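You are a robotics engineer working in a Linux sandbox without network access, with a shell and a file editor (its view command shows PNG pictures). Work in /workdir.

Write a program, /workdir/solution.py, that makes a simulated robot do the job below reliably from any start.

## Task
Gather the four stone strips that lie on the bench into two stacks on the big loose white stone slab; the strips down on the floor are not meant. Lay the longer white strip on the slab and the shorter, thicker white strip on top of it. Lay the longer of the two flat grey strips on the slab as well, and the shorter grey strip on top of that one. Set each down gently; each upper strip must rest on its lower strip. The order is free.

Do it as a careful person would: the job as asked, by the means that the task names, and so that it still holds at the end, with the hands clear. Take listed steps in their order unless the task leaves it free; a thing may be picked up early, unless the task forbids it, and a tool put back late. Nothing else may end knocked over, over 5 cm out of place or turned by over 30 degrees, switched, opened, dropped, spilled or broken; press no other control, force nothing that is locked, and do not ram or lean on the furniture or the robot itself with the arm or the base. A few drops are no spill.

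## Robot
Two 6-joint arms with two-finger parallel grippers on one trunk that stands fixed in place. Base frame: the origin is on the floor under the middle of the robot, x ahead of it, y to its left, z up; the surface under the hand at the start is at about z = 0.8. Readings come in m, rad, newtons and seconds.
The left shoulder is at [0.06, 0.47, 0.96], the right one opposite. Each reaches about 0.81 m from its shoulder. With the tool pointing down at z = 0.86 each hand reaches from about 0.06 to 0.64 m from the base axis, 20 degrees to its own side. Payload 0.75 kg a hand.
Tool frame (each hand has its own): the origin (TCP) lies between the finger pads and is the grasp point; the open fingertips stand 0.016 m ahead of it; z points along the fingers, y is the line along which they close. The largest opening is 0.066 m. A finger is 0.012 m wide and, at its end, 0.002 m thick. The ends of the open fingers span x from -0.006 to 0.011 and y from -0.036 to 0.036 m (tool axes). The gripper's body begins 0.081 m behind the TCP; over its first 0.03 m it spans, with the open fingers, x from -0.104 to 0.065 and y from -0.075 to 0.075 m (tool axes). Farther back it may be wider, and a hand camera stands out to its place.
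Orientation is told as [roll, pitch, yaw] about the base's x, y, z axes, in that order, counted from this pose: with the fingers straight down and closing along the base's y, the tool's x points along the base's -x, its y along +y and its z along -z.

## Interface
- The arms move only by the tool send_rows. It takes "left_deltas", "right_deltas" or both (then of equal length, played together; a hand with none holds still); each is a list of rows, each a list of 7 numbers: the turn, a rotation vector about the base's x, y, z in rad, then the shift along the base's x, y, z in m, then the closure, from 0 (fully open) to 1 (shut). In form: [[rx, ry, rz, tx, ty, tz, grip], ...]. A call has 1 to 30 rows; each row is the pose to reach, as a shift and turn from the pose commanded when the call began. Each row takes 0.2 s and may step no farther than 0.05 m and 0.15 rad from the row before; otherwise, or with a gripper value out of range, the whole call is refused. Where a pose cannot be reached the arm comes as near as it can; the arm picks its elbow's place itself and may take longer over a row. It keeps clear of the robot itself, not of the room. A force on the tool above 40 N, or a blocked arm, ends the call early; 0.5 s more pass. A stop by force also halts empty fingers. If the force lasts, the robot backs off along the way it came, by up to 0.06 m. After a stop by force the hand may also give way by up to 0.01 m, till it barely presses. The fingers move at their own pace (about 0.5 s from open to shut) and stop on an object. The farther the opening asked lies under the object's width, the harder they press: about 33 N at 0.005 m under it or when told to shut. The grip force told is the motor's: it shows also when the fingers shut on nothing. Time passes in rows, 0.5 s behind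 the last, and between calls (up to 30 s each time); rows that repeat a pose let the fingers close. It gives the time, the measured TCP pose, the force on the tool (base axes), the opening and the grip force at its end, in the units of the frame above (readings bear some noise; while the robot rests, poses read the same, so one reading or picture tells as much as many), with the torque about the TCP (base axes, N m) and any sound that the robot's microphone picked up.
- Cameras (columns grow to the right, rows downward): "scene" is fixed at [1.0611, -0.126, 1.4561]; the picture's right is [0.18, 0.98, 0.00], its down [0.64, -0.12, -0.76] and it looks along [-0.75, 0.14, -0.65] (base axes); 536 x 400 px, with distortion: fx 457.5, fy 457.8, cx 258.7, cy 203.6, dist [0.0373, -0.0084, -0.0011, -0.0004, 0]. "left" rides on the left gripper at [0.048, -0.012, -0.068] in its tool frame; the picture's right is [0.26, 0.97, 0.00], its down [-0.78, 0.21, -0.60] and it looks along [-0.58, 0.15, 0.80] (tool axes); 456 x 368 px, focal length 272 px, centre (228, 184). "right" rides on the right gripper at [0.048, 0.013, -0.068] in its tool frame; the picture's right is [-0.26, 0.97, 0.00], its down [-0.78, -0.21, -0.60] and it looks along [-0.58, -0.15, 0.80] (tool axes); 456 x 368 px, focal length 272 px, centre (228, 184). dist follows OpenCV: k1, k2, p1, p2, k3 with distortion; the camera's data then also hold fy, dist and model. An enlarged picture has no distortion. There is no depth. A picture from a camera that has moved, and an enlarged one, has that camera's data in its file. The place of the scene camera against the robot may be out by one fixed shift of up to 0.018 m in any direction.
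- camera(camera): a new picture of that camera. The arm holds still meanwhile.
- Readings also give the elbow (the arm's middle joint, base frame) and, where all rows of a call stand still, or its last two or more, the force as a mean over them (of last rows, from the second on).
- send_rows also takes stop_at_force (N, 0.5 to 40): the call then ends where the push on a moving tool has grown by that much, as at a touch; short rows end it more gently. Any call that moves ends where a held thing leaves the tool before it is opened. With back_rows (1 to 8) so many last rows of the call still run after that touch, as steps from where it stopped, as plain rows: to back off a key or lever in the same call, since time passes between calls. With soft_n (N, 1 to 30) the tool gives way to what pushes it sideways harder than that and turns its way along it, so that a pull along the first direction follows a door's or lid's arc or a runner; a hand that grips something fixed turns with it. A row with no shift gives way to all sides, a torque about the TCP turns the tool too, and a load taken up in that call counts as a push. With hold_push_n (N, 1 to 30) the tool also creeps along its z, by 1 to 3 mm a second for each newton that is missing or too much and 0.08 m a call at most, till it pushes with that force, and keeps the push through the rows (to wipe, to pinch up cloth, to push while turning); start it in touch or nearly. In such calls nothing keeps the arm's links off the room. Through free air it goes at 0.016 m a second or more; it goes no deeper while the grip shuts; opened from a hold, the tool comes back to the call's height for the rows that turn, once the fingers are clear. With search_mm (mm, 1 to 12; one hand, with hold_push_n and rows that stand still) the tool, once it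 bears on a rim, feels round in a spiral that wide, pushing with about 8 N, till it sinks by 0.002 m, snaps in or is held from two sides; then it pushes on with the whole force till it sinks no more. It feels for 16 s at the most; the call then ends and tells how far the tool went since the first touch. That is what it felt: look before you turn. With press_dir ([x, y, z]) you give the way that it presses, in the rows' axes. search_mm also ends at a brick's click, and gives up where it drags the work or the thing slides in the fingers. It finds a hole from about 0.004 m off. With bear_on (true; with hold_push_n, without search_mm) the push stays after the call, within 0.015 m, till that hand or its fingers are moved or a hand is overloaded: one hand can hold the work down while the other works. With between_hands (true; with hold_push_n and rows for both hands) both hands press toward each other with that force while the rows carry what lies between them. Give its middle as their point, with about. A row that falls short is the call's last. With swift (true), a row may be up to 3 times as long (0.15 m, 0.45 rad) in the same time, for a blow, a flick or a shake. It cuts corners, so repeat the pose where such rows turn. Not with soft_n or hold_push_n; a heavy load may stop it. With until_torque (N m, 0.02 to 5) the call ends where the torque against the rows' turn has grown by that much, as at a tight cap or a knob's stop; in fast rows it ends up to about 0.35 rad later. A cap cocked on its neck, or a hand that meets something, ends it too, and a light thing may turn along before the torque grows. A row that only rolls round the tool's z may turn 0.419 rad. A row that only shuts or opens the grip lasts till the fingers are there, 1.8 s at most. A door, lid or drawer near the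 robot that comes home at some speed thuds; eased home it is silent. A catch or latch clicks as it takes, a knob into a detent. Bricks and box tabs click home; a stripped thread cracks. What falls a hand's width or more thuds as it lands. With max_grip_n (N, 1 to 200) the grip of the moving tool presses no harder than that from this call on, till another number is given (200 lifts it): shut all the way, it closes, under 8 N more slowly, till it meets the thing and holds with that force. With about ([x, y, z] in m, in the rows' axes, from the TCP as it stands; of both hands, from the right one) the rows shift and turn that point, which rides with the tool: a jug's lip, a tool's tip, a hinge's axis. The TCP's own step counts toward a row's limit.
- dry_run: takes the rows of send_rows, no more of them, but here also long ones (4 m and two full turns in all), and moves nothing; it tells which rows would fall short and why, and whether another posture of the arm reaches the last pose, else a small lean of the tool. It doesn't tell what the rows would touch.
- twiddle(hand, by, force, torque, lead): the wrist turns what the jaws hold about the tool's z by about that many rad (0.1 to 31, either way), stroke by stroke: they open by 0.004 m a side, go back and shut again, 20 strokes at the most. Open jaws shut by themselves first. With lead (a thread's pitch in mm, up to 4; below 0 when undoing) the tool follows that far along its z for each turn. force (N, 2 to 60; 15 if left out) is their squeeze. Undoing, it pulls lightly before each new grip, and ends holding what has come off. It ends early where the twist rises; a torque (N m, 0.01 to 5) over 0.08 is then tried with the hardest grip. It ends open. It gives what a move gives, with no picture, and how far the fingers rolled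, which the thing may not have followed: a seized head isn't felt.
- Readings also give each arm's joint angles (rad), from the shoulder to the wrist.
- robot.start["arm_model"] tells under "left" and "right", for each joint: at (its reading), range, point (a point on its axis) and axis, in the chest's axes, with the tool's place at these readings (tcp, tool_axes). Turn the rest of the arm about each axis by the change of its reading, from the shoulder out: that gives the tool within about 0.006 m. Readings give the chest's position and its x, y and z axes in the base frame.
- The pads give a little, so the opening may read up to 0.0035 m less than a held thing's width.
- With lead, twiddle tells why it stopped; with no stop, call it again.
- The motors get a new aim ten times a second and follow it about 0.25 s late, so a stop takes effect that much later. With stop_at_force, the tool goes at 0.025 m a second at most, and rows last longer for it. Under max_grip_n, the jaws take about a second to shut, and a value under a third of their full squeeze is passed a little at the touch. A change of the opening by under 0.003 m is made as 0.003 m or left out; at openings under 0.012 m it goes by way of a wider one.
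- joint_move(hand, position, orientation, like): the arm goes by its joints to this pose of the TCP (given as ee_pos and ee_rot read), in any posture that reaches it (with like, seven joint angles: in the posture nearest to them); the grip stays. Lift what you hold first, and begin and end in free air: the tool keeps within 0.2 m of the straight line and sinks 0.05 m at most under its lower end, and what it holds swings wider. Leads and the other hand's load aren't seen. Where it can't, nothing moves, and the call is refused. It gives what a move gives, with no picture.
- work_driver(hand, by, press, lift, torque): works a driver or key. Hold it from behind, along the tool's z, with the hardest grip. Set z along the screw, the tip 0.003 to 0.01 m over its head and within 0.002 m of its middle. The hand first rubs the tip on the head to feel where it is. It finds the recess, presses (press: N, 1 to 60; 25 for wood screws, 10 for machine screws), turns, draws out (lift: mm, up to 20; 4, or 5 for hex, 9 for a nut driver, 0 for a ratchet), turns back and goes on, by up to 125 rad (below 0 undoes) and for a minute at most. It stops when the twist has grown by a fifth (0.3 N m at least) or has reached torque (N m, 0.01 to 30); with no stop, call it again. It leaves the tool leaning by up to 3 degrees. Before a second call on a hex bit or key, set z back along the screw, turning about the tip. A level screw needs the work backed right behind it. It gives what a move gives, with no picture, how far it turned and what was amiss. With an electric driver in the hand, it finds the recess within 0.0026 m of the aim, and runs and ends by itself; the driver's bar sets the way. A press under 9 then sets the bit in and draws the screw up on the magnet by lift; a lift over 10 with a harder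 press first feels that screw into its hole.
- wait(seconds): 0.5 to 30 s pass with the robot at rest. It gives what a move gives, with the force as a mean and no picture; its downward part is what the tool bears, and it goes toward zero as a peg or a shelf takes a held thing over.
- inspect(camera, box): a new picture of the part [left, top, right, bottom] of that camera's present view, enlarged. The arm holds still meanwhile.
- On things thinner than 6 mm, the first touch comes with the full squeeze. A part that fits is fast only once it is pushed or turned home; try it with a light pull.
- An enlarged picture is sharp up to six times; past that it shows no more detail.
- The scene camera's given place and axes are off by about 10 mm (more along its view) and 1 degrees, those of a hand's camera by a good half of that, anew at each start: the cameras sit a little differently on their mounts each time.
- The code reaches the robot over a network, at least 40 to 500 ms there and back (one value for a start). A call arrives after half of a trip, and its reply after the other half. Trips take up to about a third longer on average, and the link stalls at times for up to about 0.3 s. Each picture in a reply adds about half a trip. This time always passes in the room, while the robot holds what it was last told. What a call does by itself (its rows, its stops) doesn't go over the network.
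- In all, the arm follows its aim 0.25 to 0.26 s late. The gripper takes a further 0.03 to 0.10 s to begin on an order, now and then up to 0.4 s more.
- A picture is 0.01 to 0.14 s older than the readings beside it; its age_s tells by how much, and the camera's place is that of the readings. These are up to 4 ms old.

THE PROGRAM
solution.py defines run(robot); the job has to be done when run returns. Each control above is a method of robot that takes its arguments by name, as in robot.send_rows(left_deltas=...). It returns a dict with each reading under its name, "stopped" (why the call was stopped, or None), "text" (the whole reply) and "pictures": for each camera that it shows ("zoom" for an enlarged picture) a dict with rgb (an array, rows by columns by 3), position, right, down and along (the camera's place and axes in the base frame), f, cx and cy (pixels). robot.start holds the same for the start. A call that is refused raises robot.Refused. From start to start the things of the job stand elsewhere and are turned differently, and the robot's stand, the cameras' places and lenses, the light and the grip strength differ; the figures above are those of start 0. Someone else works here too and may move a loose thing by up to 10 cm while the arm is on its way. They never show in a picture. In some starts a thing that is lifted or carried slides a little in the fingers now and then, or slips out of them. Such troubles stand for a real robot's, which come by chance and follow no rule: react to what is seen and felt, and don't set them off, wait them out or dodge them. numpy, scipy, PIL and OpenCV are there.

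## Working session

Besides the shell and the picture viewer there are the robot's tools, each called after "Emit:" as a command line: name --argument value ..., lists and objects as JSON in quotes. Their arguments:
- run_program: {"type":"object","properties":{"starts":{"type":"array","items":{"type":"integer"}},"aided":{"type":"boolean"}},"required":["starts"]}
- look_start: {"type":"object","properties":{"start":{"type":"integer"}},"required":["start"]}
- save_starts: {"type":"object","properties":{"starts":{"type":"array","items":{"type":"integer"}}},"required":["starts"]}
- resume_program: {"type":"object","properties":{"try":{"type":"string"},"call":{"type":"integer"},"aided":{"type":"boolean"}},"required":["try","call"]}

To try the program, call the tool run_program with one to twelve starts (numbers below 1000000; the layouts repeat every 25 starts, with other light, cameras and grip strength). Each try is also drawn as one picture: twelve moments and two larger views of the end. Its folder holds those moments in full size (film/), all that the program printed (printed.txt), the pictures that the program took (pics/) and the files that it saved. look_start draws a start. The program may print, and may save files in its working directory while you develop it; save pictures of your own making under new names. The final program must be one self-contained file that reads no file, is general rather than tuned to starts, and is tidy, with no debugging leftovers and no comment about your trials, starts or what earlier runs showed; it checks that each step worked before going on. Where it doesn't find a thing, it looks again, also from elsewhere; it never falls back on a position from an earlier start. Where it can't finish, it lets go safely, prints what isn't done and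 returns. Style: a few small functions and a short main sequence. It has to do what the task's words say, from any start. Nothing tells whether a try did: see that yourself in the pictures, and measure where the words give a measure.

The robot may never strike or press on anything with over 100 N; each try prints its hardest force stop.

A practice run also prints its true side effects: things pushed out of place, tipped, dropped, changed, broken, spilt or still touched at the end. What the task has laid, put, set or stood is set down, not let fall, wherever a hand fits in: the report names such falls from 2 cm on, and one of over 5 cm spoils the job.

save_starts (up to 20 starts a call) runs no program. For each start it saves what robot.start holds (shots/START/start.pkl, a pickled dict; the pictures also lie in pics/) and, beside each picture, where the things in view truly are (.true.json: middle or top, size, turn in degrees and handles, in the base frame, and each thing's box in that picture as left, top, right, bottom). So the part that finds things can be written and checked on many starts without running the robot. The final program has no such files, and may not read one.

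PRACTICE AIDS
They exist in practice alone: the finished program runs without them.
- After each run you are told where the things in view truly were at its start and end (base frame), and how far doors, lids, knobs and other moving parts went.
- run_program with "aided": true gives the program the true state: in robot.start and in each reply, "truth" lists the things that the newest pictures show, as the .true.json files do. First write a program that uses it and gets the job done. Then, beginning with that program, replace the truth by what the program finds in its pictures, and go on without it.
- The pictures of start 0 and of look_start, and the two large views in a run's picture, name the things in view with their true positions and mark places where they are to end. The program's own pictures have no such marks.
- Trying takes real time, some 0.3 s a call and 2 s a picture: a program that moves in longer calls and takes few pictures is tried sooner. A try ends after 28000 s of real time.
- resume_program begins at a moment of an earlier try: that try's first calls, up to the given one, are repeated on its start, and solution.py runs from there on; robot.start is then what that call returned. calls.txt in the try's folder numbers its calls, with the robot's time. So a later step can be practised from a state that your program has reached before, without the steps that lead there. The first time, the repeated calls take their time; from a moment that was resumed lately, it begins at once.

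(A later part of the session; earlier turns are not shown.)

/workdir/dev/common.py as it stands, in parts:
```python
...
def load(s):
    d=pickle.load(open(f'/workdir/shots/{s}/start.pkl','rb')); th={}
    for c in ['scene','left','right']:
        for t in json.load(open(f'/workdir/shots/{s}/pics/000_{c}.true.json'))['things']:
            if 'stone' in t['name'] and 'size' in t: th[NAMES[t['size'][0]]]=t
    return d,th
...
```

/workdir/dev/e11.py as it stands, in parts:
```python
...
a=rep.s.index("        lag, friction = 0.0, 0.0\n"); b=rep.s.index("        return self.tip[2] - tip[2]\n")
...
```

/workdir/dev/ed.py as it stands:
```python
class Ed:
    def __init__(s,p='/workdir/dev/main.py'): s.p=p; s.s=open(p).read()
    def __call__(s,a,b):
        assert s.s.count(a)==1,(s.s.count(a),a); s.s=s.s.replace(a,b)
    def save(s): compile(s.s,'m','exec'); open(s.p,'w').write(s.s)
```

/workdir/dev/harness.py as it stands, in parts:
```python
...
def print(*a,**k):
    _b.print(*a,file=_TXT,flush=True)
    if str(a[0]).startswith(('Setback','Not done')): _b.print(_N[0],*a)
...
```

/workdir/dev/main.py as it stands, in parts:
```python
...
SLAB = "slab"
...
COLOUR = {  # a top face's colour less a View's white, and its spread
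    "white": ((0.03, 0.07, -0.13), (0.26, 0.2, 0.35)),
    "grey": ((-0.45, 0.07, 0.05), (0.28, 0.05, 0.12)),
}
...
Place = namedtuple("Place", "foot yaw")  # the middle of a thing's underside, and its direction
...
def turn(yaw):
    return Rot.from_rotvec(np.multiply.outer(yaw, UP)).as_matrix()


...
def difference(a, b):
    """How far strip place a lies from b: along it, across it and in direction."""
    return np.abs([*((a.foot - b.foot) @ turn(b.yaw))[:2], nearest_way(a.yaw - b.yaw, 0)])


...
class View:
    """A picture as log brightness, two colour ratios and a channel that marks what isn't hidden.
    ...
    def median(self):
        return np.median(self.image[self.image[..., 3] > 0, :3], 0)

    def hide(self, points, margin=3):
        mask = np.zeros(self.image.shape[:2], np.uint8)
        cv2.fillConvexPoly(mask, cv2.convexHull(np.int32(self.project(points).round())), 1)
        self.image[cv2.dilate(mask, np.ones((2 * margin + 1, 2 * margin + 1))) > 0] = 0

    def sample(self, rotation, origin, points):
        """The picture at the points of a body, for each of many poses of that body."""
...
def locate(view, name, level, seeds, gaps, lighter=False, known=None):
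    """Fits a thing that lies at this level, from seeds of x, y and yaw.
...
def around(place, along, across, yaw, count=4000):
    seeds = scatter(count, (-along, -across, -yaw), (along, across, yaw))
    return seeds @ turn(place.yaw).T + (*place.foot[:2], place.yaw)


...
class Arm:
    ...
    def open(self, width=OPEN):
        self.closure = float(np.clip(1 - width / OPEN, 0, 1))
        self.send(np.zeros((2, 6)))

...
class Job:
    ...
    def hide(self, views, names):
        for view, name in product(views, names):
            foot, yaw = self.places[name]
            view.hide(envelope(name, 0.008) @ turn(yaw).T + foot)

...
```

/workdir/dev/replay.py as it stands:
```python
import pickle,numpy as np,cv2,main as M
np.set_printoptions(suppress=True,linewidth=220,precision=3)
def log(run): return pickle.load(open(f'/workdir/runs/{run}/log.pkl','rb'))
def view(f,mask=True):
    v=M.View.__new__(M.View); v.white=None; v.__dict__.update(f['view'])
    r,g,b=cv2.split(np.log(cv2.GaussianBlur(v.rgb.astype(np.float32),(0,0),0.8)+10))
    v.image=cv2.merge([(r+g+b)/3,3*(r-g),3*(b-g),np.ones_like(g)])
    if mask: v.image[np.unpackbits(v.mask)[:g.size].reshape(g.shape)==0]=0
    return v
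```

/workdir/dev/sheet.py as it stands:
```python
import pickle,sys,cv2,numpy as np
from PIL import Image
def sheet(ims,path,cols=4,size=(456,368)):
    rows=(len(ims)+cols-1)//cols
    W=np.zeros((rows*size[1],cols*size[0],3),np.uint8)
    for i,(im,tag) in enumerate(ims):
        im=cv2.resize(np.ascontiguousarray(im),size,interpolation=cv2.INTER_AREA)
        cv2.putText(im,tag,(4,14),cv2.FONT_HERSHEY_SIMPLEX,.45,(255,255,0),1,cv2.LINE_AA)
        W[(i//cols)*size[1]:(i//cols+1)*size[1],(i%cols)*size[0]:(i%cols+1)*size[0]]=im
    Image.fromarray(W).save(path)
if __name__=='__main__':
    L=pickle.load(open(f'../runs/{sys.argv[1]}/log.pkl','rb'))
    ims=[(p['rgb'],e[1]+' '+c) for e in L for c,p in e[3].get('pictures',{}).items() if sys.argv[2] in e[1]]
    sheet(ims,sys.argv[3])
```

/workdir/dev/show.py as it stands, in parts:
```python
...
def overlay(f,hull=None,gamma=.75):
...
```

View /tmp/b.png

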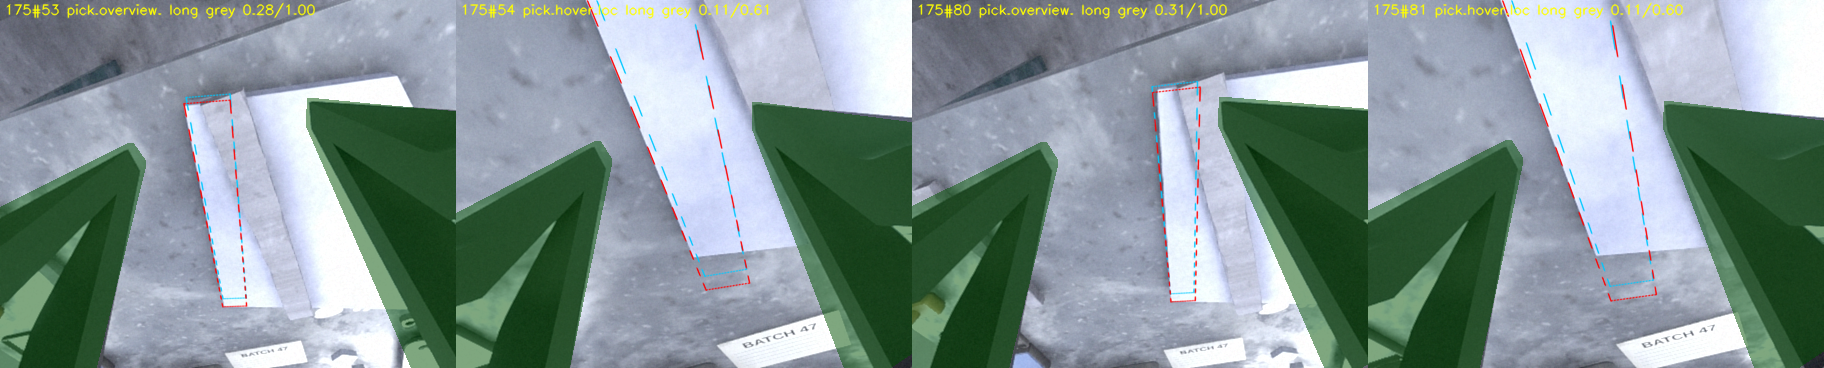

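View /tmp/a.png

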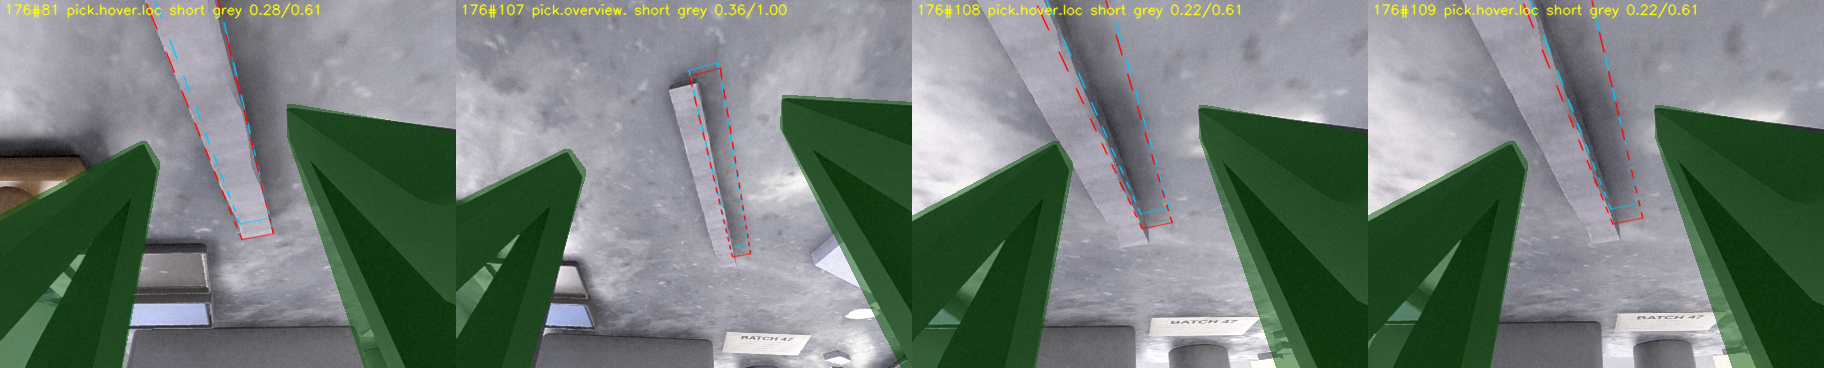

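```bash
cd /workdir/dev; cat t20.py; cat > t25.py <<'E'
from replay import *
from main import *
for run,i in(('023_start175',53),('023_start175',80),('023_start176',107)):
    f=log(run)[1][i]; v=view(f); name=f['parts'][0]; t=f['truth'][name]; print(run,i,f['a'],f['seeds'],f['place'],f['score'])
    p=Place(np.append(t['centre'][:2],f['level']),np.radians(t['yaw']+2))
    for r in(.005,.015,.03):
        s=locate(v,name,f['level'],around(p,r,r*.6,.05,4000),(0.007,0.003),*f['a']); print('  ',r,s.place.foot,np.degrees(s.place.yaw).round(1),round(s.score,3),s.share,np.degrees(s.tilt))
    s=locate(v,name,f['level'],around(p,.06,.065,.15,28000),(0.007,0.003),*f['a']); print('  all',s.place.foot,np.degrees(s.place.yaw).round(1),round(s.score,3),s.share,np.degrees(s.tilt))
E
python3 t25.py
```

```text
# logged overviews, fitted anew from wide, shifted seeds
import pickle,glob,numpy as np,sys
from main import *
from replay import *
from multiprocessing import Pool
cv2.setNumThreads(1)
def one(d):
    L,F=pickle.load(open(d+'/log.pkl','rb')); out=[]; seen=set()
    for i,f in enumerate(F):
        if 'pick.overview' not in f['where'] or f['score']<.2: continue
        n=f['parts'][0]; key=(n,tuple(np.round(f['truth'][n]['centre'],2)))
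        if key in seen: continue
        seen.add(key); v=view(f); P=Place(*f['place'])
        for sh in(-.055,0,.055):
            G=Place(P.foot+turn(P.yaw)@(0.02,sh,0),P.yaw+.04)
            r=locate(v,n,f['level'],around(G,.06,.065,.15,28000),(.007,.003),f['a'][0])
            out.append((d[8:],i,n,sh,round(float(r.score),2),round(float(f['score']),2),difference(r.place,P)))
    return out
if __name__=='__main__':
    with Pool(2) as p: R=sum(p.map(one,[d for d in sorted(glob.glob('../runs/0*')) if 9<=int(d[8:11])<=11 and '011_start27' not in d],1),[])
    print(len(R))
    for r in R:
        if (r[6]>(.015,.008,.06)).any(): print(*r)
023_start175 53 [np.False_] (array([ 0.369, -0.146, -0.133]), array([ 0.491, -0.014,  0.167]), 28000) (array([ 0.43 , -0.129,  0.815]), np.float64(-0.16539137833726616)) 0.2827131436774144
   0.005 [ 0.424 -0.076  0.815] 6.2 0.309 1.0000000000000004 [-0.808 -1.676]
   0.015 [ 0.424 -0.075  0.815] 6.2 0.31 1.0000000000000004 [-1.654 -1.866]
   0.03 [ 0.424 -0.077  0.815] 6.3 0.31 1.0000000000000002 [-0.507 -1.76 ]
  all [ 0.424 -0.075  0.815] 6.3 0.309 1.0000000000000004 [-1.604 -2.285]
023_start175 80 [np.False_] (array([ 0.368, -0.194, -0.134]), array([ 0.49 , -0.063,  0.166]), 28000) (array([ 0.432, -0.129,  0.815]), np.float64(-0.12421744767032675)) 0.31141484286960924
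   0.005 [ 0.422 -0.078  0.815] 5.1 0.277 0.8683289588801404 [ 0.362 -1.094]
   0.015 [ 0.422 -0.079  0.815] 5.1 0.278 0.8683289588801403 [ 1.119 -1.723]
   0.03 [ 0.422 -0.079  0.815] 5.0 0.278 0.8683289588801403 [ 1.009 -1.239]
  all [ 0.432 -0.128  0.815] -7.2 0.311 1.0000000000000004 [-0.077  2.72 ]
023_start176 107 [np.False_] (array([ 0.28 , -0.33 ,  0.113]), array([ 0.429, -0.175,  0.413]), 28000) (array([ 0.348, -0.238,  0.8  ]), np.float64(0.24641866631239062)) 0.35579988887572267
   0.005 [ 0.355 -0.254  0.8  ] 13.7 0.443 1.0000000000000004 [0.081 0.542]
   0.015 [ 0.355 -0.254  0.8  ] 13.8 0.443 1.0000000000000004 [0.172 0.557]
   0.03 [ 0.355 -0.255  0.8  ] 13.8 0.443 1.0000000000000004 [0.817 0.609]
  all [ 0.348 -0.236  0.8  ] 14.2 0.357 1.0000000000000004 [-1.596  2.059]
```

```bash
cd /workdir/dev; python3 - <<'E'
from ed import Ed
rep=Ed()
rep('''    return Place(seen.eye + (foot - seen.eye) * (level - seen.eye[2]) / (foot[2] - seen.eye[2]), yaw)''',
'''    ray = foot - seen.eye
    return Place(np.append(foot[:2] + ray[:2] / ray[2] * (level - foot[2]), level), yaw)''')
rep.save()
E
grep -n "BENCH\b" main.py | grep "==\|> BENCH"; cat > mkset.py <<'E'
# collects the logged hand views with labels -> handset.pkl
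import pickle,glob,numpy as np,cv2
from main import *
out=[]
for d in sorted(glob.glob('../runs/0*')):
    if int(d[8:11])<9 or int(d[8:11]) in(12,17,20): continue
    try: L,F=pickle.load(open(d+'/log.pkl','rb'))
    except FileNotFoundError: continue
    seen=set()
    for i,f in enumerate(F):
        w=f['where']; kind='overview' if 'overview' in w else 'hover' if 'hover' in w else None
        if not kind or len(f['parts'])!=1 or 'truth' not in f or f['parts'][0] not in f['truth']: continue
        n=f['parts'][0]; t=f['truth'][n]; key=(kind,n,tuple(np.round(t['centre'],2)))
        if key in seen: continue
        seen.add(key); f=dict(f,run=d[8:],i=i,kind=kind); v=dict(f['view']); v['png']=cv2.imencode('.png',v.pop('rgb'))[1]; f['view']=v; out.append(f)
pickle.dump(out,open('handset.pkl','wb')); print(len(out),sum(f['kind']=='overview' for f in out))
for f in out:
    n=f['parts'][0]; t=f['truth'][n]; T=Place(np.array(t['centre']),np.radians(t['yaw'])); P=Place(*f['place']); e=difference(P,T)
    if e[1]>.012 or e[0]>.03 or e[2]>.11: print(f['run'],f['i'],f['kind'],n,round(f['level'],3),t['foot_top_z'],t['tilt'],e.round(3),round(f['score'],2))
E
python3 mkset.py; ls -la handset.pkl
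```

```text
673:        return "white" in name or self.places[name].foot[2] == BENCH
679:        taken = other in self.places and self.places[other].foot[2] > BENCH
667 348
009_start3 14 hover long grey 0.8 [0.8, 0.812] 0 [0.061 0.035 0.018] 0.05
009_start8 29 overview short grey 0.8 [0.8, 0.812] 0 [0.027 0.026 0.043] 0.2
009_start8 30 hover short grey 0.8 [0.8, 0.812] 0 [0.024 0.023 0.046] 0.1
010_start11 14 hover long grey 0.8 [0.8, 0.812] 0 [0.091 0.002 0.013] 0.18
010_start11 74 overview long white 0.8 [0.8, 0.82] 0 [0.009 0.016 0.032] 0.51
010_start14 29 overview short grey 0.8 [0.8, 0.812] 0 [0.001 0.012 0.087] 0.45
010_start15 14 hover long grey 0.8 [0.8, 0.812] 0 [0.059 0.046 0.024] 0.04
010_start15 59 overview long white 0.8 [0.8, 0.82] 0 [0.016 0.023 0.01 ] 0.51
010_start15 60 hover long white 0.8 [0.8, 0.82] 0 [0.01  0.012 0.009] 0.31
010_start15 76 overview short white 0.8 [0.8, 0.83] 0 [0.003 0.025 0.001] 0.5
010_start15 96 overview short white 0.8 [0.8, 0.83] 0 [0.002 0.027 0.009] 0.49
010_start18 14 hover long grey 0.8 [0.8, 0.812] 0 [0.089 0.005 0.045] 0.09
011_start25 29 overview long grey 0.815 [0.815, 0.827] 0 [0.011 0.032 0.052] 0.18
011_start25 30 hover long grey 0.815 [0.815, 0.827] 0 [0.013 0.026 0.032] 0.11
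011_start25 62 overview long grey 0.815 [0.815, 0.827] 0 [0.022 0.042 0.013] 0.27
011_start25 64 overview short grey 0.815 [0.815, 0.827] 0 [0.001 0.027 0.031] 0.38
011_start25 65 hover short grey 0.815 [0.815, 0.827] 0 [0.002 0.016 0.043] 0.26
011_start25 80 overview short grey 0.815 [0.815, 0.827] 0 [0.005 0.064 0.196] 0.2
011_start25 81 hover short grey 0.815 [0.815, 0.827] 0 [0.004 0.055 0.229] 0.12
011_start25 127 overview short grey 0.815 [0.815, 0.827] 0 [0.007 0.02  0.056] 0.4
011_start25 128 hover short grey 0.815 [0.815, 0.827] 0 [0.007 0.017 0.052] 0.23
011_start25 142 overview long grey 0.815 [0.815, 0.827] 0 [0.005 0.029 0.015] 0.3
011_start25 144 overview short grey 0.815 [0.815, 0.827] 0 [0.022 0.017 0.045] 0.32
011_start25 145 hover short grey 0.815 [0.815, 0.827] 0 [0.02  0.016 0.06 ] 0.23
011_start25 176 overview long grey 0.815 [0.815, 0.827] 0 [0.002 0.056 0.065] 0.26
011_start25 193 overview long grey 0.815 [0.815, 0.827] 0 [0.058 0.057 0.13 ] 0.26
011_start25 267 overview long white 0.8 [0.8, 0.82] 0 [0.025 0.049 0.211] 0.27
011_start25 268 hover long white 0.8 [0.8, 0.82] 0 [0.023 0.051 0.07 ] 0.14
011_start25 459 hover long grey 0.8 [0.815, 0.827] 0 [0.315 0.351 0.786] 0.06
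011_start25 699 overview short white 0.815 [0.838, 0.884] 17 [0.067 0.036 0.097] 0.34
011_start25 700 hover short white 0.815 [0.838, 0.884] 17 [0.061 0.039 0.007] 0.12
011_start25 736 overview long grey 0.815 [0.815, 0.827] 0 [0.004 0.024 0.055] 0.3
011_start27 13 overview long grey 0.8 [0.8, 0.812] 0 [0.062 0.459 0.121] 0.52
011_start27 14 hover long grey 0.8 [0.8, 0.812] 0 [0.068 0.457 0.12 ] 0.32
011_start28 196 overview long white 0.8 [0.8, 0.82] 0 [0.    0.013 0.032] 0.52
011_start29 204 hover long white 0.8 [0.8, 0.82] 0 [0.054 0.002 0.005] 0.19
019_start152 13 overview long grey 0.8 [0.8, 0.812] 0 [0.001 0.012 0.011] 0.41
019_start152 45 overview long grey 0.8 [0.8, 0.827] 28 [0.002 0.018 0.003] 0.4
019_start152 141 overview long grey 0.8 [0.8, 0.812] 0 [0.001 0.014 0.005] 0.42
019_start154 47 hover long white 0.8 [0.8, 0.82] 0 [0.069 0.002 0.002] 0.22
019_start159 210 hover long white 0.8 [0.8, 0.82] 0 [0.07  0.001 0.074] 0.13
019_start161 44 overview long white 0.8 [0.8, 0.82] 0 [0.008 0.017 0.032] 0.5
019_start161 64 overview long white 0.815 [0.815, 0.835] 0 [0.011 0.014 0.046] 0.49
022_start150 54 hover short grey 0.8 [0.8, 0.812] 0 [0.012 0.086 0.121] -0.03
022_start157 54 hover short grey 0.8 [0.8, 0.812] 0 [0.019 0.001 0.129] 0.24
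022_start161 80 overview long white 0.8 [0.8, 0.82] 0 [0.008 0.016 0.031] 0.5
022_start163 53 overview short grey 0.8 [0.8, 0.812] 0 [0.005 0.014 0.012] 0.47
022_start164 25 overview long grey 0.8 [0.8, 0.812] 0 [0.001 0.013 0.084] 0.44
022_start164 53 overview short grey 0.8 [0.8, 0.812] 0 [0.003 0.013 0.093] 0.45
022_start164 54 hover short grey 0.8 [0.8, 0.812] 0 [0.089 0.001 0.111] 0.1
022_start165 80 overview long white 0.8 [0.8, 0.82] 0 [0.019 0.02  0.001] 0.51
022_start165 81 hover long white 0.8 [0.8, 0.82] 0 [0.013 0.012 0.014] 0.31
022_start165 96 overview long white 0.8 [0.8, 0.82] 0 [0.018 0.016 0.011] 0.48
022_start165 112 overview short white 0.8 [0.8, 0.83] 0 [0.002 0.024 0.005] 0.5
022_start166 53 overview short grey 0.8 [0.8, 0.812] 0 [0.001 0.015 0.103] 0.39
022_start166 83 hover long white 0.8 [0.8, 0.82] 0 [0.065 0.001 0.018] 0.21
022_start167 84 hover long white 0.8 [0.8, 0.82] 0 [0.008 0.06  0.066] -0.01
022_start168 82 hover long white 0.8 [0.8, 0.82] 0 [0.046 0.001 0.019] 0.28
023_start175 53 overview long grey 0.815 [0.815, 0.827] 0 [0.007 0.047 0.2  ] 0.28
023_start175 54 hover long grey 0.815 [0.815, 0.827] 0 [0.007 0.047 0.205] 0.11
023_start176 107 overview short grey 0.8 [0.8, 0.812] 0 [0.003 0.024 0.015] 0.36
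023_start176 108 hover short grey 0.8 [0.8, 0.812] 0 [0.004 0.019 0.023] 0.22
023_start176 302 overview short grey 0.8 [0.8, 0.812] 0 [0.005 0.024 0.015] 0.39
023_start176 303 hover short grey 0.8 [0.8, 0.812] 0 [0.001 0.019 0.021] 0.23
023_start176 330 overview short grey 0.8 [0.8, 0.812] 0 [0.004 0.024 0.014] 0.38
023_start176 331 hover short grey 0.8 [0.8, 0.812] 0 [0.006 0.018 0.025] 0.23
023_start177 25 overview long grey 0.8 [0.8, 0.812] 0 [0.    0.013 0.003] 0.46
023_start177 26 hover long grey 0.8 [0.8, 0.812] 0 [0.084 0.009 0.013] 0.13
023_start177 52 overview long grey 0.8 [0.8, 0.812] 0 [0.001 0.016 0.01 ] 0.47
023_start177 80 overview long grey 0.8 [0.8, 0.812] 0 [0.003 0.015 0.009] 0.49
023_start177 108 overview long grey 0.8 [0.8, 0.812] 0 [0.    0.014 0.001] 0.47
023_start177 206 overview long white 0.815 [0.815, 0.835] 0 [0.002 0.017 0.02 ] 0.49
023_start177 238 overview short white 0.8 [0.8, 0.83] 0 [0.008 0.012 0.024] 0.5
023_start178 136 overview short grey 0.815 [0.815, 0.827] 0 [0.091 0.012 0.103] 0.25
023_start178 137 hover short grey 0.815 [0.815, 0.827] 0 [0.089 0.015 0.105] 0.12
023_start178 193 overview long white 0.8 [0.8, 0.82] 0 [0.001 0.012 0.031] 0.53
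023_start178 241 overview short white 0.8 [0.8, 0.826] 90 [0.01  0.015 0.024] 0.5
023_start179 26 hover long grey 0.8 [0.8, 0.812] 0 [0.033 0.053 0.058] 0.07
023_start179 189 overview long grey 0.815 [0.815, 0.827] 0 [0.07  0.033 0.001] 0.34
023_start179 191 overview short grey 0.815 [0.815, 0.827] 0 [0.003 0.023 0.079] 0.41
023_start179 192 hover short grey 0.815 [0.815, 0.827] 0 [0.001 0.021 0.07 ] 0.25
023_start179 576 overview short white 0.8 [0.8, 0.83] 0 [0.043 0.017 0.024] 0.36
023_start179 577 hover short white 0.8 [0.8, 0.83] 0 [0.038 0.009 0.033] 0.25
023_start179 635 overview short white 0.8 [0.8, 0.83] 0 [0.047 0.018 0.032] 0.41
023_start179 636 hover short white 0.8 [0.8, 0.83] 0 [0.041 0.011 0.034] 0.29
023_start182 81 overview short grey 0.8 [0.8, 0.812] 0 [0.    0.014 0.077] 0.4
023_start182 82 hover short grey 0.8 [0.8, 0.812] 0 [0.066 0.034 0.068] 0.08
023_start182 108 overview short grey 0.8 [0.8, 0.812] 0 [0.002 0.014 0.063] 0.41
023_start183 202 overview short white 0.8 [0.8, 0.847] 92 [0.018 0.001 0.184] 0.11
023_start184 108 hover short grey 0.8 [0.8, 0.812] 0 [0.037 0.105 0.104] 0.02
023_start184 161 overview long grey 0.815 [0.815, 0.827] 0 [0.052 0.03  0.025] 0.28
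023_start184 191 hover long grey 0.815 [0.815, 0.827] 0 [0.016 0.031 0.018] 0.16
023_start184 217 overview long grey 0.815 [0.815, 0.827] 0 [0.018 0.034 0.057] 0.23
023_start184 218 hover long grey 0.815 [0.815, 0.827] 0 [0.019 0.032 0.027] 0.15
023_start184 443 overview long white 0.8 [0.8, 0.82] 0 [0.039 0.029 0.161] 0.11
023_start184 535 overview long white 0.8 [0.8, 0.82] 0 [0.041 0.036 0.074] 0.23
023_start184 536 hover long white 0.8 [0.8, 0.82] 0 [0.034 0.005 0.039] 0.27
023_start185 53 overview long grey 0.815 [0.815, 0.827] 0 [0.002 0.012 0.013] 0.36
023_start186 135 overview long grey 0.815 [0.815, 0.827] 0 [0.036 0.039 0.028] 0.38
023_start186 137 overview short grey 0.815 [0.827, 0.839] 0 [0.006 0.022 0.019] 0.24
023_start186 138 hover short grey 0.815 [0.827, 0.839] 0 [0.014 0.019 0.018] 0.16
023_start186 175 overview short grey 0.815 [0.827, 0.839] 0 [0.024 0.113 0.002] 0.26
023_start186 176 hover short grey 0.815 [0.827, 0.839] 0 [0.026 0.108 0.004] 0.14
023_start186 533 overview long white 0.8 [0.8, 0.82] 0 [0.004 0.013 0.039] 0.52
023_start186 549 overview long white 0.815 [0.815, 0.835] 0 [0.01  0.02  0.042] 0.47
023_start186 581 overview long white 0.815 [0.815, 0.835] 0 [0.006 0.018 0.039] 0.48
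023_start186 583 overview short white 0.815 [0.8, 0.851] 12 [0.006 0.013 0.044] 0.45
-rw-r--r-- 1 agent agent 168392065 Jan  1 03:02 handset.pkl
```

```bash
cd /workdir/dev; cat > hs.py <<'E'
import pickle,numpy as np,cv2,main as M
from show import overlay
from sheet import sheet
np.set_printoptions(suppress=True,linewidth=220,precision=3)
cv2.setNumThreads(1)
H=pickle.load(open('/workdir/dev/handset.pkl','rb'))
def rgb(f): return cv2.imdecode(f['view']['png'],1)
def view(f,mask=True):
    v=M.View.__new__(M.View); v.white=None; v.__dict__.update(f['view'])
    r,g,b=cv2.split(np.log(cv2.GaussianBlur(rgb(f).astype(np.float32),(0,0),0.8)+10))
    v.image=cv2.merge([(r+g+b)/3,3*(r-g),3*(b-g),np.ones_like(g)])
    if mask: v.image[np.unpackbits(v.mask)[:g.size].reshape(g.shape)==0]=0
    return v
def get(run,i): return next(f for f in H if f['run'].endswith(run) and f['i']==i)
def draw(f,hull=None,text=''):
    g=dict(f,view=dict(f['view'],rgb=rgb(f))); return overlay(g,hull,1.0),f"{f['run'][1:3]}_{f['run'][9:]}#{f['i']} {f['parts'][0]} {text}"
E
python3 -c "
from hs import *
sheet([draw(get(r,i),text='%.2f'%get(r,i)['score']) for r,i in [('023_start179',189),('023_start179',191),('023_start179',192),('023_start184',161),('023_start184',217),('023_start186',135),('023_start186',137),('023_start186',175),('023_start178',136),('023_start179',576),('023_start184',443),('023_start184',535)]],'/tmp/a.png',4)"
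```

```text
(no output)
```

View /tmp/a.png

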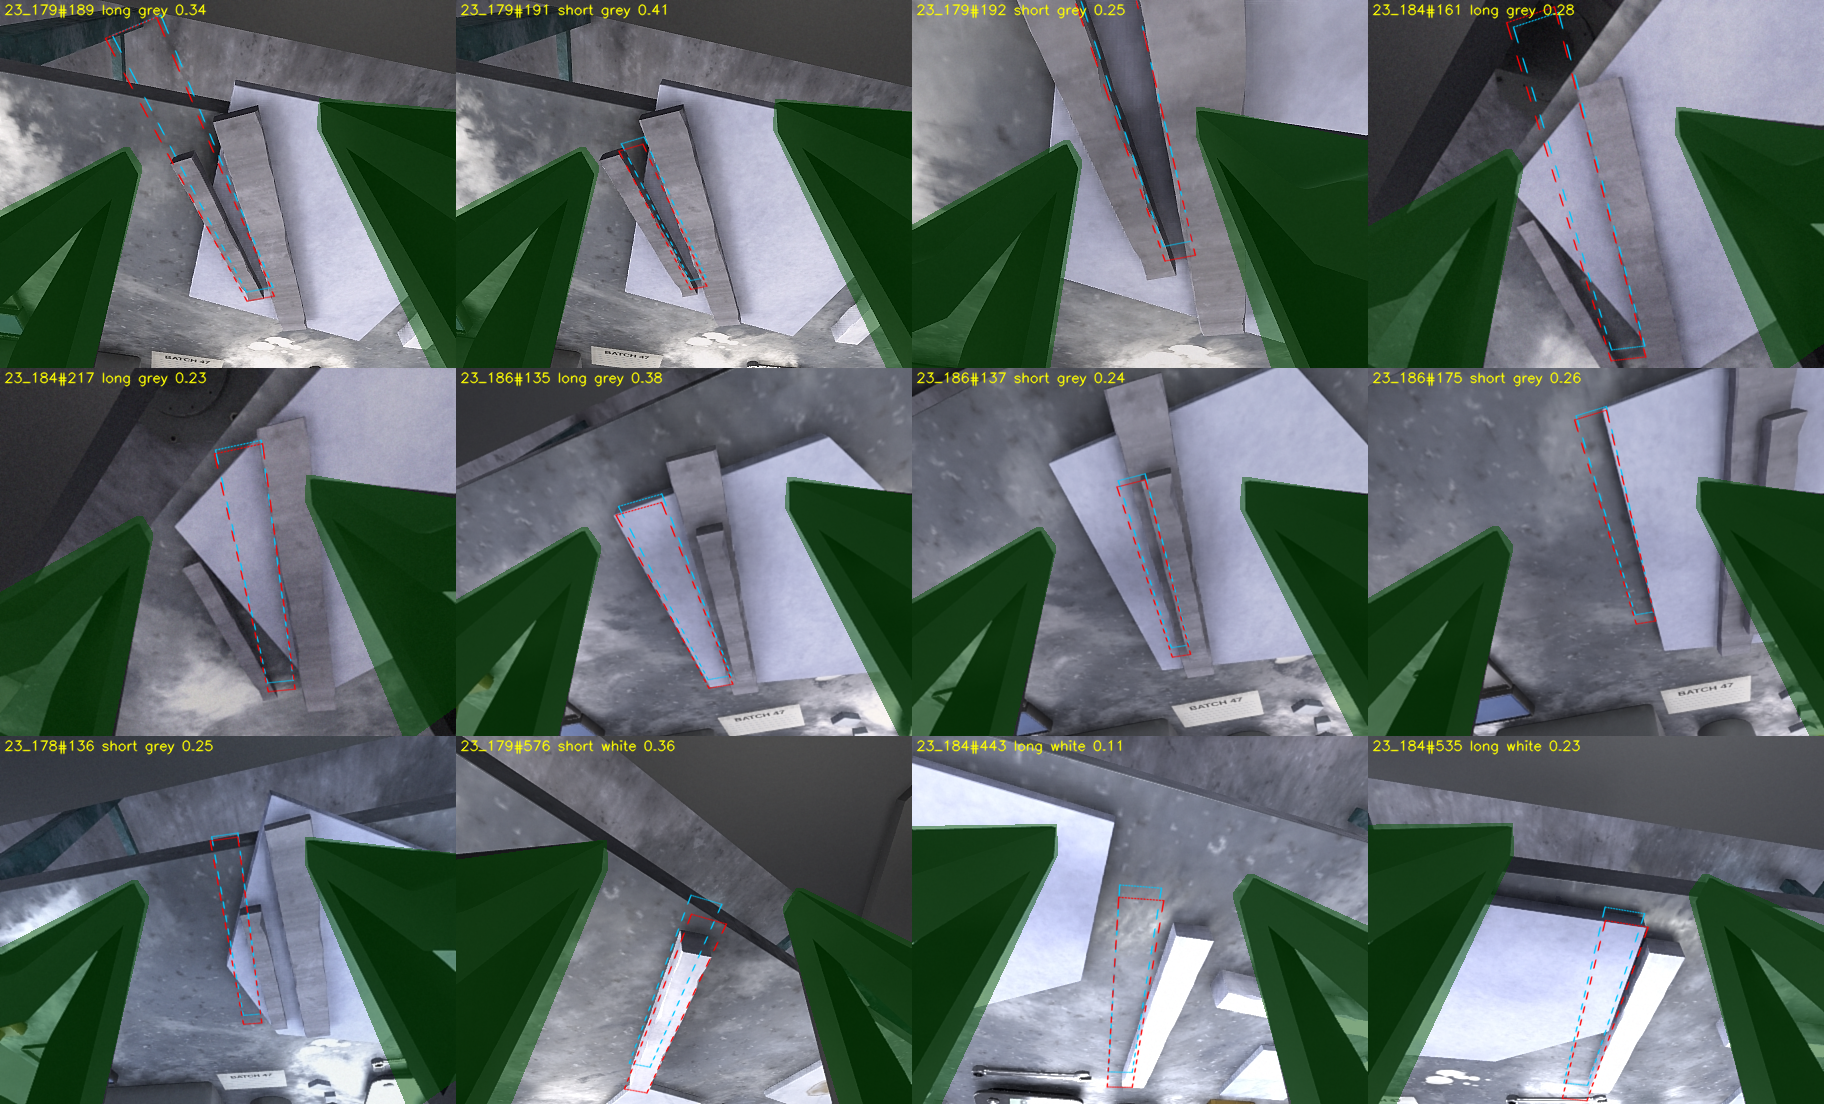

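```bash
cd /workdir/dev; cat > t26.py <<'E'
from hs import *
from main import *
from collections import defaultdict
def top(v,hull,n=(12,5)):
    a,b,c,d=hull[4:]; u,w=np.meshgrid(np.linspace(.05,.95,n[0]),np.linspace(.2,.8,n[1]),indexing='ij')
    P=a+u[...,None]*(b-a)+w[...,None]*(d-a)
    return v.sample(np.eye(3)[None],np.zeros((1,3)),P)[0]
R=defaultdict(list)
for f in H:
    n=f['parts'][0]; t=f['truth'][n]; e=difference(Place(*f['place']),Place(np.array(t['centre']),np.radians(t['yaw'])))
    if e[1]>.0145 or e[0]>.02 or e[2]>.11 or f['score']<.35*f['share']: continue
    v=view(f); c=top(v,f['hull']); ok=c[...,3]>.999; m=np.median(c[ok][:,:3],0)
    R[f['run'],n.split()[1]].append((f['kind'],n,f['level'],m,v.median(),np.abs(c[ok][:,:3]-m).mean(0)))
for col in('grey','white'):
    D=defaultdict(list)
    for (run,c),L in R.items():
        if c!=col or L[0][0]!='overview': continue
        for k,n,lv,m,med,dev in L[1:]: D[k,lv>.81,n==L[0][1]].append(m-L[0][3])
    for k in sorted(D): A=np.array(D[k]); print(col,k,len(A),'mean',A.mean(0),'sd',A.std(0),'min',A.min(0),'max',A.max(0))
    for kind in('overview','hover'):
        A=np.array([x[3] for (r,c),L in R.items() if c==col for x in L if x[0]==kind]); B=np.array([x[3]-x[4] for (r,c),L in R.items() if c==col for x in L if x[0]==kind and x[2]<.81]); C=np.array([x[5] for (r,c),L in R.items() if c==col for x in L if x[0]==kind])
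        print(' ',kind,'abs',A.mean(0),A.std(0),'rel',B.mean(0),B.std(0),'dev',np.percentile(C,50,axis=0),np.percentile(C,98,axis=0))
for k in list(R)[-8:]:
    print(k)
    for x in R[k]: print('   ',*x)
E
python3 t26.py | cut -c1-170 | head -70
```

```text
grey ('hover', np.False_, False) 47 mean [-0.13  -0.005  0.025] sd [0.074 0.006 0.019] min [-0.332 -0.017 -0.007] max [0.031 0.008 0.064]
grey ('hover', np.False_, True) 65 mean [-0.079 -0.002  0.015] sd [0.074 0.005 0.009] min [-0.238 -0.014 -0.001] max [0.092 0.008 0.033]
grey ('hover', np.True_, False) 1 mean [ 0.123 -0.003  0.   ] sd [0. 0. 0.] min [ 0.123 -0.003  0.   ] max [ 0.123 -0.003  0.   ]
grey ('hover', np.True_, True) 5 mean [-0.029 -0.006 -0.001] sd [0.085 0.003 0.005] min [-0.153 -0.011 -0.008] max [ 0.107 -0.002  0.005]
grey ('overview', np.False_, False) 56 mean [-0.066 -0.001  0.01 ] sd [0.078 0.005 0.013] min [-0.242 -0.014 -0.018] max [0.124 0.009 0.043]
grey ('overview', np.False_, True) 19 mean [-0.009  0.     0.001] sd [0.048 0.003 0.005] min [-0.089 -0.009 -0.008] max [0.119 0.005 0.009]
grey ('overview', np.True_, False) 1 mean [-0.011 -0.004  0.027] sd [0. 0. 0.] min [-0.011 -0.004  0.027] max [-0.011 -0.004  0.027]
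grey ('overview', np.True_, True) 5 mean [ 0.01  -0.004 -0.011] sd [0.056 0.006 0.004] min [-0.07  -0.016 -0.015] max [ 0.083  0.001 -0.005]
  overview abs [5.048 0.021 0.299] [0.124 0.115 0.108] rel [0.228 0.075 0.023] [0.089 0.009 0.021] dev [0.044 0.009 0.014] [0.089 0.018 0.026]
  hover abs [4.99  0.015 0.321] [0.109 0.126 0.11 ] rel [0.117 0.07  0.041] [0.059 0.008 0.028] dev [0.063 0.01  0.017] [0.138 0.018 0.031]
white ('hover', np.False_, False) 61 mean [-0.067 -0.008  0.079] sd [0.063 0.018 0.09 ] min [-0.222 -0.082 -0.011] max [0.103 0.038 0.368]
white ('hover', np.False_, True) 48 mean [-0.062 -0.006  0.069] sd [0.059 0.026 0.08 ] min [-0.267 -0.084 -0.042] max [0.046 0.127 0.389]
white ('hover', np.True_, False) 3 mean [-0.068 -0.011  0.043] sd [0.041 0.004 0.027] min [-0.126 -0.015  0.007] max [-0.034 -0.007  0.072]
white ('hover', np.True_, True) 15 mean [-0.039 -0.003  0.045] sd [0.046 0.006 0.049] min [-0.125 -0.019  0.005] max [0.062 0.007 0.172]
white ('overview', np.False_, False) 60 mean [-0.027 -0.001  0.034] sd [0.059 0.022 0.077] min [-0.159 -0.049 -0.147] max [0.083 0.132 0.324]
white ('overview', np.False_, True) 13 mean [-0.008  0.     0.002] sd [0.044 0.005 0.023] min [-0.054 -0.013 -0.04 ] max [0.108 0.008 0.049]
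white ('overview', np.True_, False) 3 mean [-0.019 -0.005  0.018] sd [0.03  0.002 0.018] min [-0.06  -0.007 -0.002] max [ 0.01  -0.002  0.041]
white ('overview', np.True_, True) 15 mean [ 0.016 -0.002 -0.008] sd [0.045 0.01  0.062] min [-0.076 -0.038 -0.188] max [0.106 0.003 0.137]
  overview abs [ 5.438 -0.03   0.211] [0.091 0.084 0.106] rel [ 0.617  0.04  -0.06 ] [0.088 0.027 0.097] dev [0.05  0.009 0.042] [0.097 0.054 0.15 ]
  hover abs [ 5.388 -0.039  0.268] [0.092 0.087 0.093] rel [ 0.493  0.033 -0.005] [0.061 0.019 0.051] dev [0.042 0.007 0.025] [0.096 0.016 0.113]
('023_start183', 'grey')
    overview long grey 0.8 [ 5.178 -0.038  0.245] [ 4.932 -0.113  0.229] [0.035 0.007 0.014]
    hover long grey 0.8 [ 5.077 -0.035  0.247] [ 4.965 -0.107  0.225] [0.054 0.008 0.016]
    overview long grey 0.8 [ 5.138 -0.038  0.237] [ 4.882 -0.103  0.243] [0.04  0.008 0.013]
    hover long grey 0.8 [ 5.095 -0.033  0.246] [ 4.998 -0.102  0.23 ] [0.059 0.006 0.018]
    overview short grey 0.8 [ 4.952 -0.04   0.273] [ 4.889 -0.101  0.23 ] [0.088 0.009 0.024]
    overview short grey 0.8 [ 5.017 -0.035  0.26 ] [ 4.907 -0.102  0.237] [0.072 0.006 0.018]
('023_start183', 'white')
    overview long white 0.8 [ 5.561 -0.023  0.069] [ 4.958 -0.064  0.145] [0.047 0.019 0.077]
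    hover long white 0.8 [ 5.552 -0.031  0.091] [ 5.039 -0.057  0.133] [0.015 0.013 0.055]
    overview long white 0.8 [ 5.566 -0.015  0.038] [ 5.065 -0.05   0.149] [0.042 0.016 0.073]
    hover long white 0.8 [ 5.498 -0.034  0.134] [ 5.13  -0.061  0.135] [0.03  0.009 0.024]
    overview long white 0.8 [ 5.533 -0.018  0.088] [ 4.976 -0.047  0.146] [0.06  0.012 0.063]
    hover long white 0.8 [ 5.509 -0.03   0.13 ] [ 5.054 -0.06   0.136] [0.031 0.01  0.035]
    overview short white 0.8 [ 5.576 -0.007  0.008] [ 5.088 -0.069  0.116] [0.01  0.012 0.033]
    hover short white 0.8 [ 5.551 -0.028  0.1  ] [ 5.122 -0.067  0.117] [0.019 0.012 0.058]
('023_start184', 'grey')
    overview long grey 0.7999999999999999 [4.753 0.081 0.313] [4.736 0.009 0.298] [0.036 0.02  0.026]
    hover long grey 0.7999999999999999 [4.786 0.08  0.329] [4.788 0.017 0.249] [0.095 0.02  0.031]
    overview long grey 0.7999999999999999 [4.872 0.086 0.309] [4.769 0.007 0.299] [0.039 0.018 0.016]
    hover long grey 0.7999999999999999 [4.793 0.077 0.317] [4.709 0.016 0.304] [0.084 0.015 0.028]
    overview long grey 0.7999999999999999 [4.767 0.082 0.307] [4.623 0.006 0.294] [0.042 0.016 0.017]
    hover long grey 0.7999999999999999 [4.792 0.084 0.329] [4.708 0.013 0.301] [0.063 0.018 0.023]
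    overview short grey 0.7999999999999999 [4.877 0.078 0.304] [4.665 0.018 0.287] [0.049 0.016 0.024]
    overview short grey 0.7999999999999999 [4.856 0.08  0.31 ] [4.635 0.014 0.299] [0.053 0.019 0.025]
    overview short grey 0.815 [4.742 0.077 0.34 ] [4.695 0.022 0.293] [0.055 0.017 0.035]
    hover short grey 0.815 [4.876 0.078 0.313] [4.801 0.005 0.303] [0.109 0.016 0.026]
('023_start184', 'white')
    hover long white 0.8 [ 5.462 -0.065  0.288] [ 4.992 -0.092  0.294] [0.021 0.006 0.026]
    overview long white 0.7999999999999999 [ 5.555 -0.053  0.073] [ 4.861 -0.085  0.342] [0.039 0.008 0.105]
    hover long white 0.7999999999999999 [ 5.522 -0.065  0.22 ] [ 5.054 -0.095  0.306] [0.024 0.007 0.078]
    overview short white 0.7999999999999999 [ 5.578 -0.002 -0.   ] [ 5.109 -0.096  0.292] [0.005 0.01  0.015]
    hover short white 0.7999999999999999 [ 5.531 -0.06   0.181] [ 5.071 -0.092  0.298] [0.06  0.01  0.118]
    overview short white 0.7999999999999999 [ 5.54  -0.054  0.143] [ 5.019 -0.098  0.318] [0.016 0.003 0.064]
    hover short white 0.7999999999999999 [ 5.468 -0.062  0.268] [ 5.017 -0.09   0.297] [0.076 0.008 0.061]
('023_start185', 'grey')
    overview long grey 0.8 [ 5.131 -0.015  0.308] [ 4.94  -0.094  0.285] [0.035 0.005 0.009]
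    hover long grey 0.8 [ 5.089 -0.021  0.318] [ 4.968 -0.086  0.283] [0.025 0.007 0.011]
    overview long grey 0.8150000000000001 [ 5.06  -0.018  0.296] [ 4.841 -0.088  0.305] [0.056 0.006 0.009]
    hover long grey 0.8150000000000001 [ 5.238 -0.025  0.301] [ 5.439 -0.086  0.28 ] [0.06  0.006 0.014]
    overview short grey 0.8 [ 5.069 -0.019  0.317] [ 4.927 -0.078  0.293] [0.051 0.005 0.012]
    overview short grey 0.8 [ 5.09  -0.024  0.316] [ 4.989 -0.087  0.296] [0.051 0.006 0.014]
    hover short grey 0.8 [ 5.046 -0.026  0.324] [ 4.994 -0.091  0.307] [0.054 0.006 0.014]
('023_start185', 'white')
    overview long white 0.8 [ 5.373 -0.157  0.368] [ 4.729 -0.195  0.369] [0.039 0.013 0.022]
    hover long white 0.8 [ 5.342 -0.157  0.382] [ 4.801 -0.185  0.365] [0.046 0.011 0.015]
    overview long white 0.8150000000000001 [ 5.424 -0.154  0.359] [ 4.737 -0.181  0.372] [0.033 0.008 0.018]
    hover long white 0.8150000000000001 [ 5.369 -0.165  0.377] [ 4.981 -0.186  0.38 ] [0.044 0.011 0.02 ]
    overview short white 0.8 [ 5.299 -0.163  0.367] [ 4.721 -0.189  0.354] [0.052 0.01  0.024]
    hover short white 0.8 [ 5.309 -0.164  0.369] [ 4.842 -0.189  0.333] [0.041 0.01  0.014]
```

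```bash
cd /workdir/dev; cat > e12.py <<'E'
from ed import Ed
rep=Ed()
rep('''COLOUR = {  # a top face's colour less a View's white, and its spread
    "white": ((0.03, 0.07, -0.13), (0.26, 0.2, 0.35)),
    "grey": ((-0.45, 0.07, 0.05), (0.28, 0.05, 0.12)),
}
''','''COLOURS = {  # a top face's colour less a View's white, and its spread
    "white": ((0.03, 0.07, -0.13), (0.26, 0.2, 0.35)),
    "grey": ((-0.45, 0.07, 0.05), (0.28, 0.05, 0.12)),
}
CLOSE_COLOURS = {"grey": ((0.0, 0.075, 0.0), (np.inf, 0.028, np.inf))}  # from close by, the reddish tinge alone tells
''')
rep("        self.zone = self.white = None\n","        self.zone, self.white, self.colours = None, None, {}\n")
rep('''    if view.white is None or name == SLAB:
        return 0.0
''','''    if name.split()[-1] not in view.colours:
        return 0.0
''')
rep("colour, spread = COLOUR[name.split()[1]]","colour, spread = view.colours[name.split()[-1]]")
rep('''            view.hide(hull)
        return view

    def find_mount''','''            view.hide(hull)
        view.white, view.colours = view.median() + (0.57, 0, 0), CLOSE_COLOURS
        return view

    def find_mount''')
rep('''                view.white = view.median() + (0.57, 0, 0)
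''','''                view.colours = COLOURS
''')
rep("view.white = np.r_[self.brightness, view.median()[1:]]","view.white, view.colours = np.r_[self.brightness, view.median()[1:]], COLOURS")
rep.save()
E
python3 e12.py; cat > t27.py <<'E'
# overview set: label by a near-truth fit, then the full search from shifted seeds, and the margin over false fits
from hs import *
from main import *
from multiprocessing import Pool
import sys
def prep(f):
    v=view(f); v.white,v.colours=v.median()+(.57,0,0),CLOSE_COLOURS; n=f['parts'][0]
    return v,n,('white' in n or f['level']<.81)
def one(k):
    f=H[k]; v,n,li=prep(f); t=f['truth'][n]; T=Place(np.array(t['centre']),np.radians(t['yaw']))
    lab=locate(v,n,f['level'],around(T,.015,.014,.1,3000),(.004,.003),li)
    G=Place(T.foot+turn(T.yaw)@np.random.default_rng(k).uniform(-1,1,3)*(.03,.03,0),T.yaw)
    seeds=around(G,.06,.065,.15,28000); full=locate(v,n,f['level'],seeds,(.007,.003),li)
    e=(np.c_[seeds[:,:2]-lab.place.foot[:2],seeds[:,2]]@turn(lab.place.yaw))[:,1]
    false=[locate(v,n,f['level'],seeds[m],(.005,.003),li) for m in(e>.018,e<-.018)]
    false=[s for s in false if (difference(s.place,lab.place)>(.025,.008,.08)).any()]
    return k,lab,full,max(false,key=lambda s:s.score,default=None),difference(lab.place,T)
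if __name__=='__main__':
    K=[k for k,f in enumerate(H) if f['kind']=='overview' and sys.argv[1] in f['parts'][0] and f['run']!='011_start27' and abs(f['truth'][f['parts'][0]]['foot_top_z'][0]-f['level'])<.016]
    with Pool(2) as p: R=p.map(one,K,2)
    ims=[]; mg=[]
    for k,lab,full,false,e in R:
        f=H[k]; bad=(difference(full.place,lab.place)>(.015,.006,.06)).any(); m=lab.score-(false.score if false else -.1); mg.append(m)
        if bad or m<.1 or lab.score<.25:
            print(f['run'],f['i'],f['parts'][0],round(f['level'],3),f"lab {lab.score:.2f} full {full.score:.2f} margin {m:.2f}",e,'BAD' if bad else '')
            ims+=[draw(f,lab.hull,f'label {lab.score:.2f}'),draw(f,(full if bad or not false else false).hull,f'{"full" if bad else "false"} {(full if bad or not false else false).score:.2f}')]
    print(len(R),'margins',np.percentile(mg,(0,2,10,50)),'scores',np.percentile([r[1].score for r in R],(0,2,10,50)),'false',np.percentile([r[3].score for r in R if r[3]],(50,90,98,100)))
    if ims: sheet(ims[:16],'/tmp/a.png',4)
E
export OMP_NUM_THREADS=1 OPENBLAS_NUM_THREADS=1; time python3 t27.py grey
```

```text
009_start4 13 long grey 0.8 lab 0.44 full 0.44 margin 0.07 [0.    0.003 0.061] 
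009_start8 29 short grey 0.8 lab 0.31 full 0.31 margin 0.01 [0.005 0.005 0.048] 
009_start8 44 short grey 0.8 lab 0.22 full 0.22 margin 0.20 [0.005 0.003 0.062] 
011_start25 62 long grey 0.815 lab 0.36 full 0.36 margin 0.08 [0.004 0.004 0.051] 
011_start25 80 short grey 0.815 lab 0.09 full 0.09 margin 0.01 [0.008 0.008 0.02 ] 
011_start25 142 long grey 0.815 lab 0.31 full 0.22 margin 0.07 [0.001 0.001 0.053] BAD
011_start25 193 long grey 0.815 lab 0.28 full 0.29 margin 0.00 [0.01  0.004 0.067] 
011_start25 736 long grey 0.815 lab 0.37 full 0.36 margin 0.09 [0.001 0.005 0.063] 
011_start29 13 long grey 0.8 lab 0.38 full 0.38 margin 0.07 [0.001 0.008 0.06 ] 
011_start29 93 long grey 0.8 lab 0.46 full 0.46 margin 0.09 [0.    0.005 0.067] 
018_start29 13 long grey 0.8 lab 0.44 full 0.44 margin 0.09 [0.002 0.003 0.075] 
019_start156 25 long grey 0.8 lab 0.48 full 0.48 margin 0.02 [0.003 0.011 0.043] 
019_start158 29 short grey 0.8 lab -0.02 full 0.02 margin -0.05 [0.    0.006 0.066] BAD
022_start157 53 short grey 0.8 lab 0.34 full 0.35 margin -0.00 [0.019 0.008 0.047] 
023_start176 79 short grey 0.8 lab 0.49 full 0.49 margin 0.06 [0.002 0.009 0.02 ] 
023_start179 79 long grey 0.815 lab 0.35 full 0.36 margin 0.00 [0.003 0.004 0.041] 
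023_start179 189 long grey 0.815 lab 0.40 full 0.40 margin 0.07 [0.001 0.    0.046] 
023_start184 107 short grey 0.8 lab 0.46 full 0.46 margin 0.09 [0.002 0.003 0.013] 
023_start186 137 short grey 0.815 lab 0.38 full 0.23 margin 0.16 [0.005 0.005 0.017] BAD
023_start186 173 long grey 0.815 lab 0.32 full 0.31 margin 0.07 [0.033 0.009 0.021] 
023_start186 175 short grey 0.815 lab 0.14 full 0.16 margin -0.01 [0.001 0.017 0.119] BAD
174 margins [-0.049  0.001  0.093  0.474] scores [-0.021  0.245  0.346  0.442] false [0.018 0.292 0.376 0.457]
real	1m13.369s
user	2m20.950s
sys	0m1.794s
```

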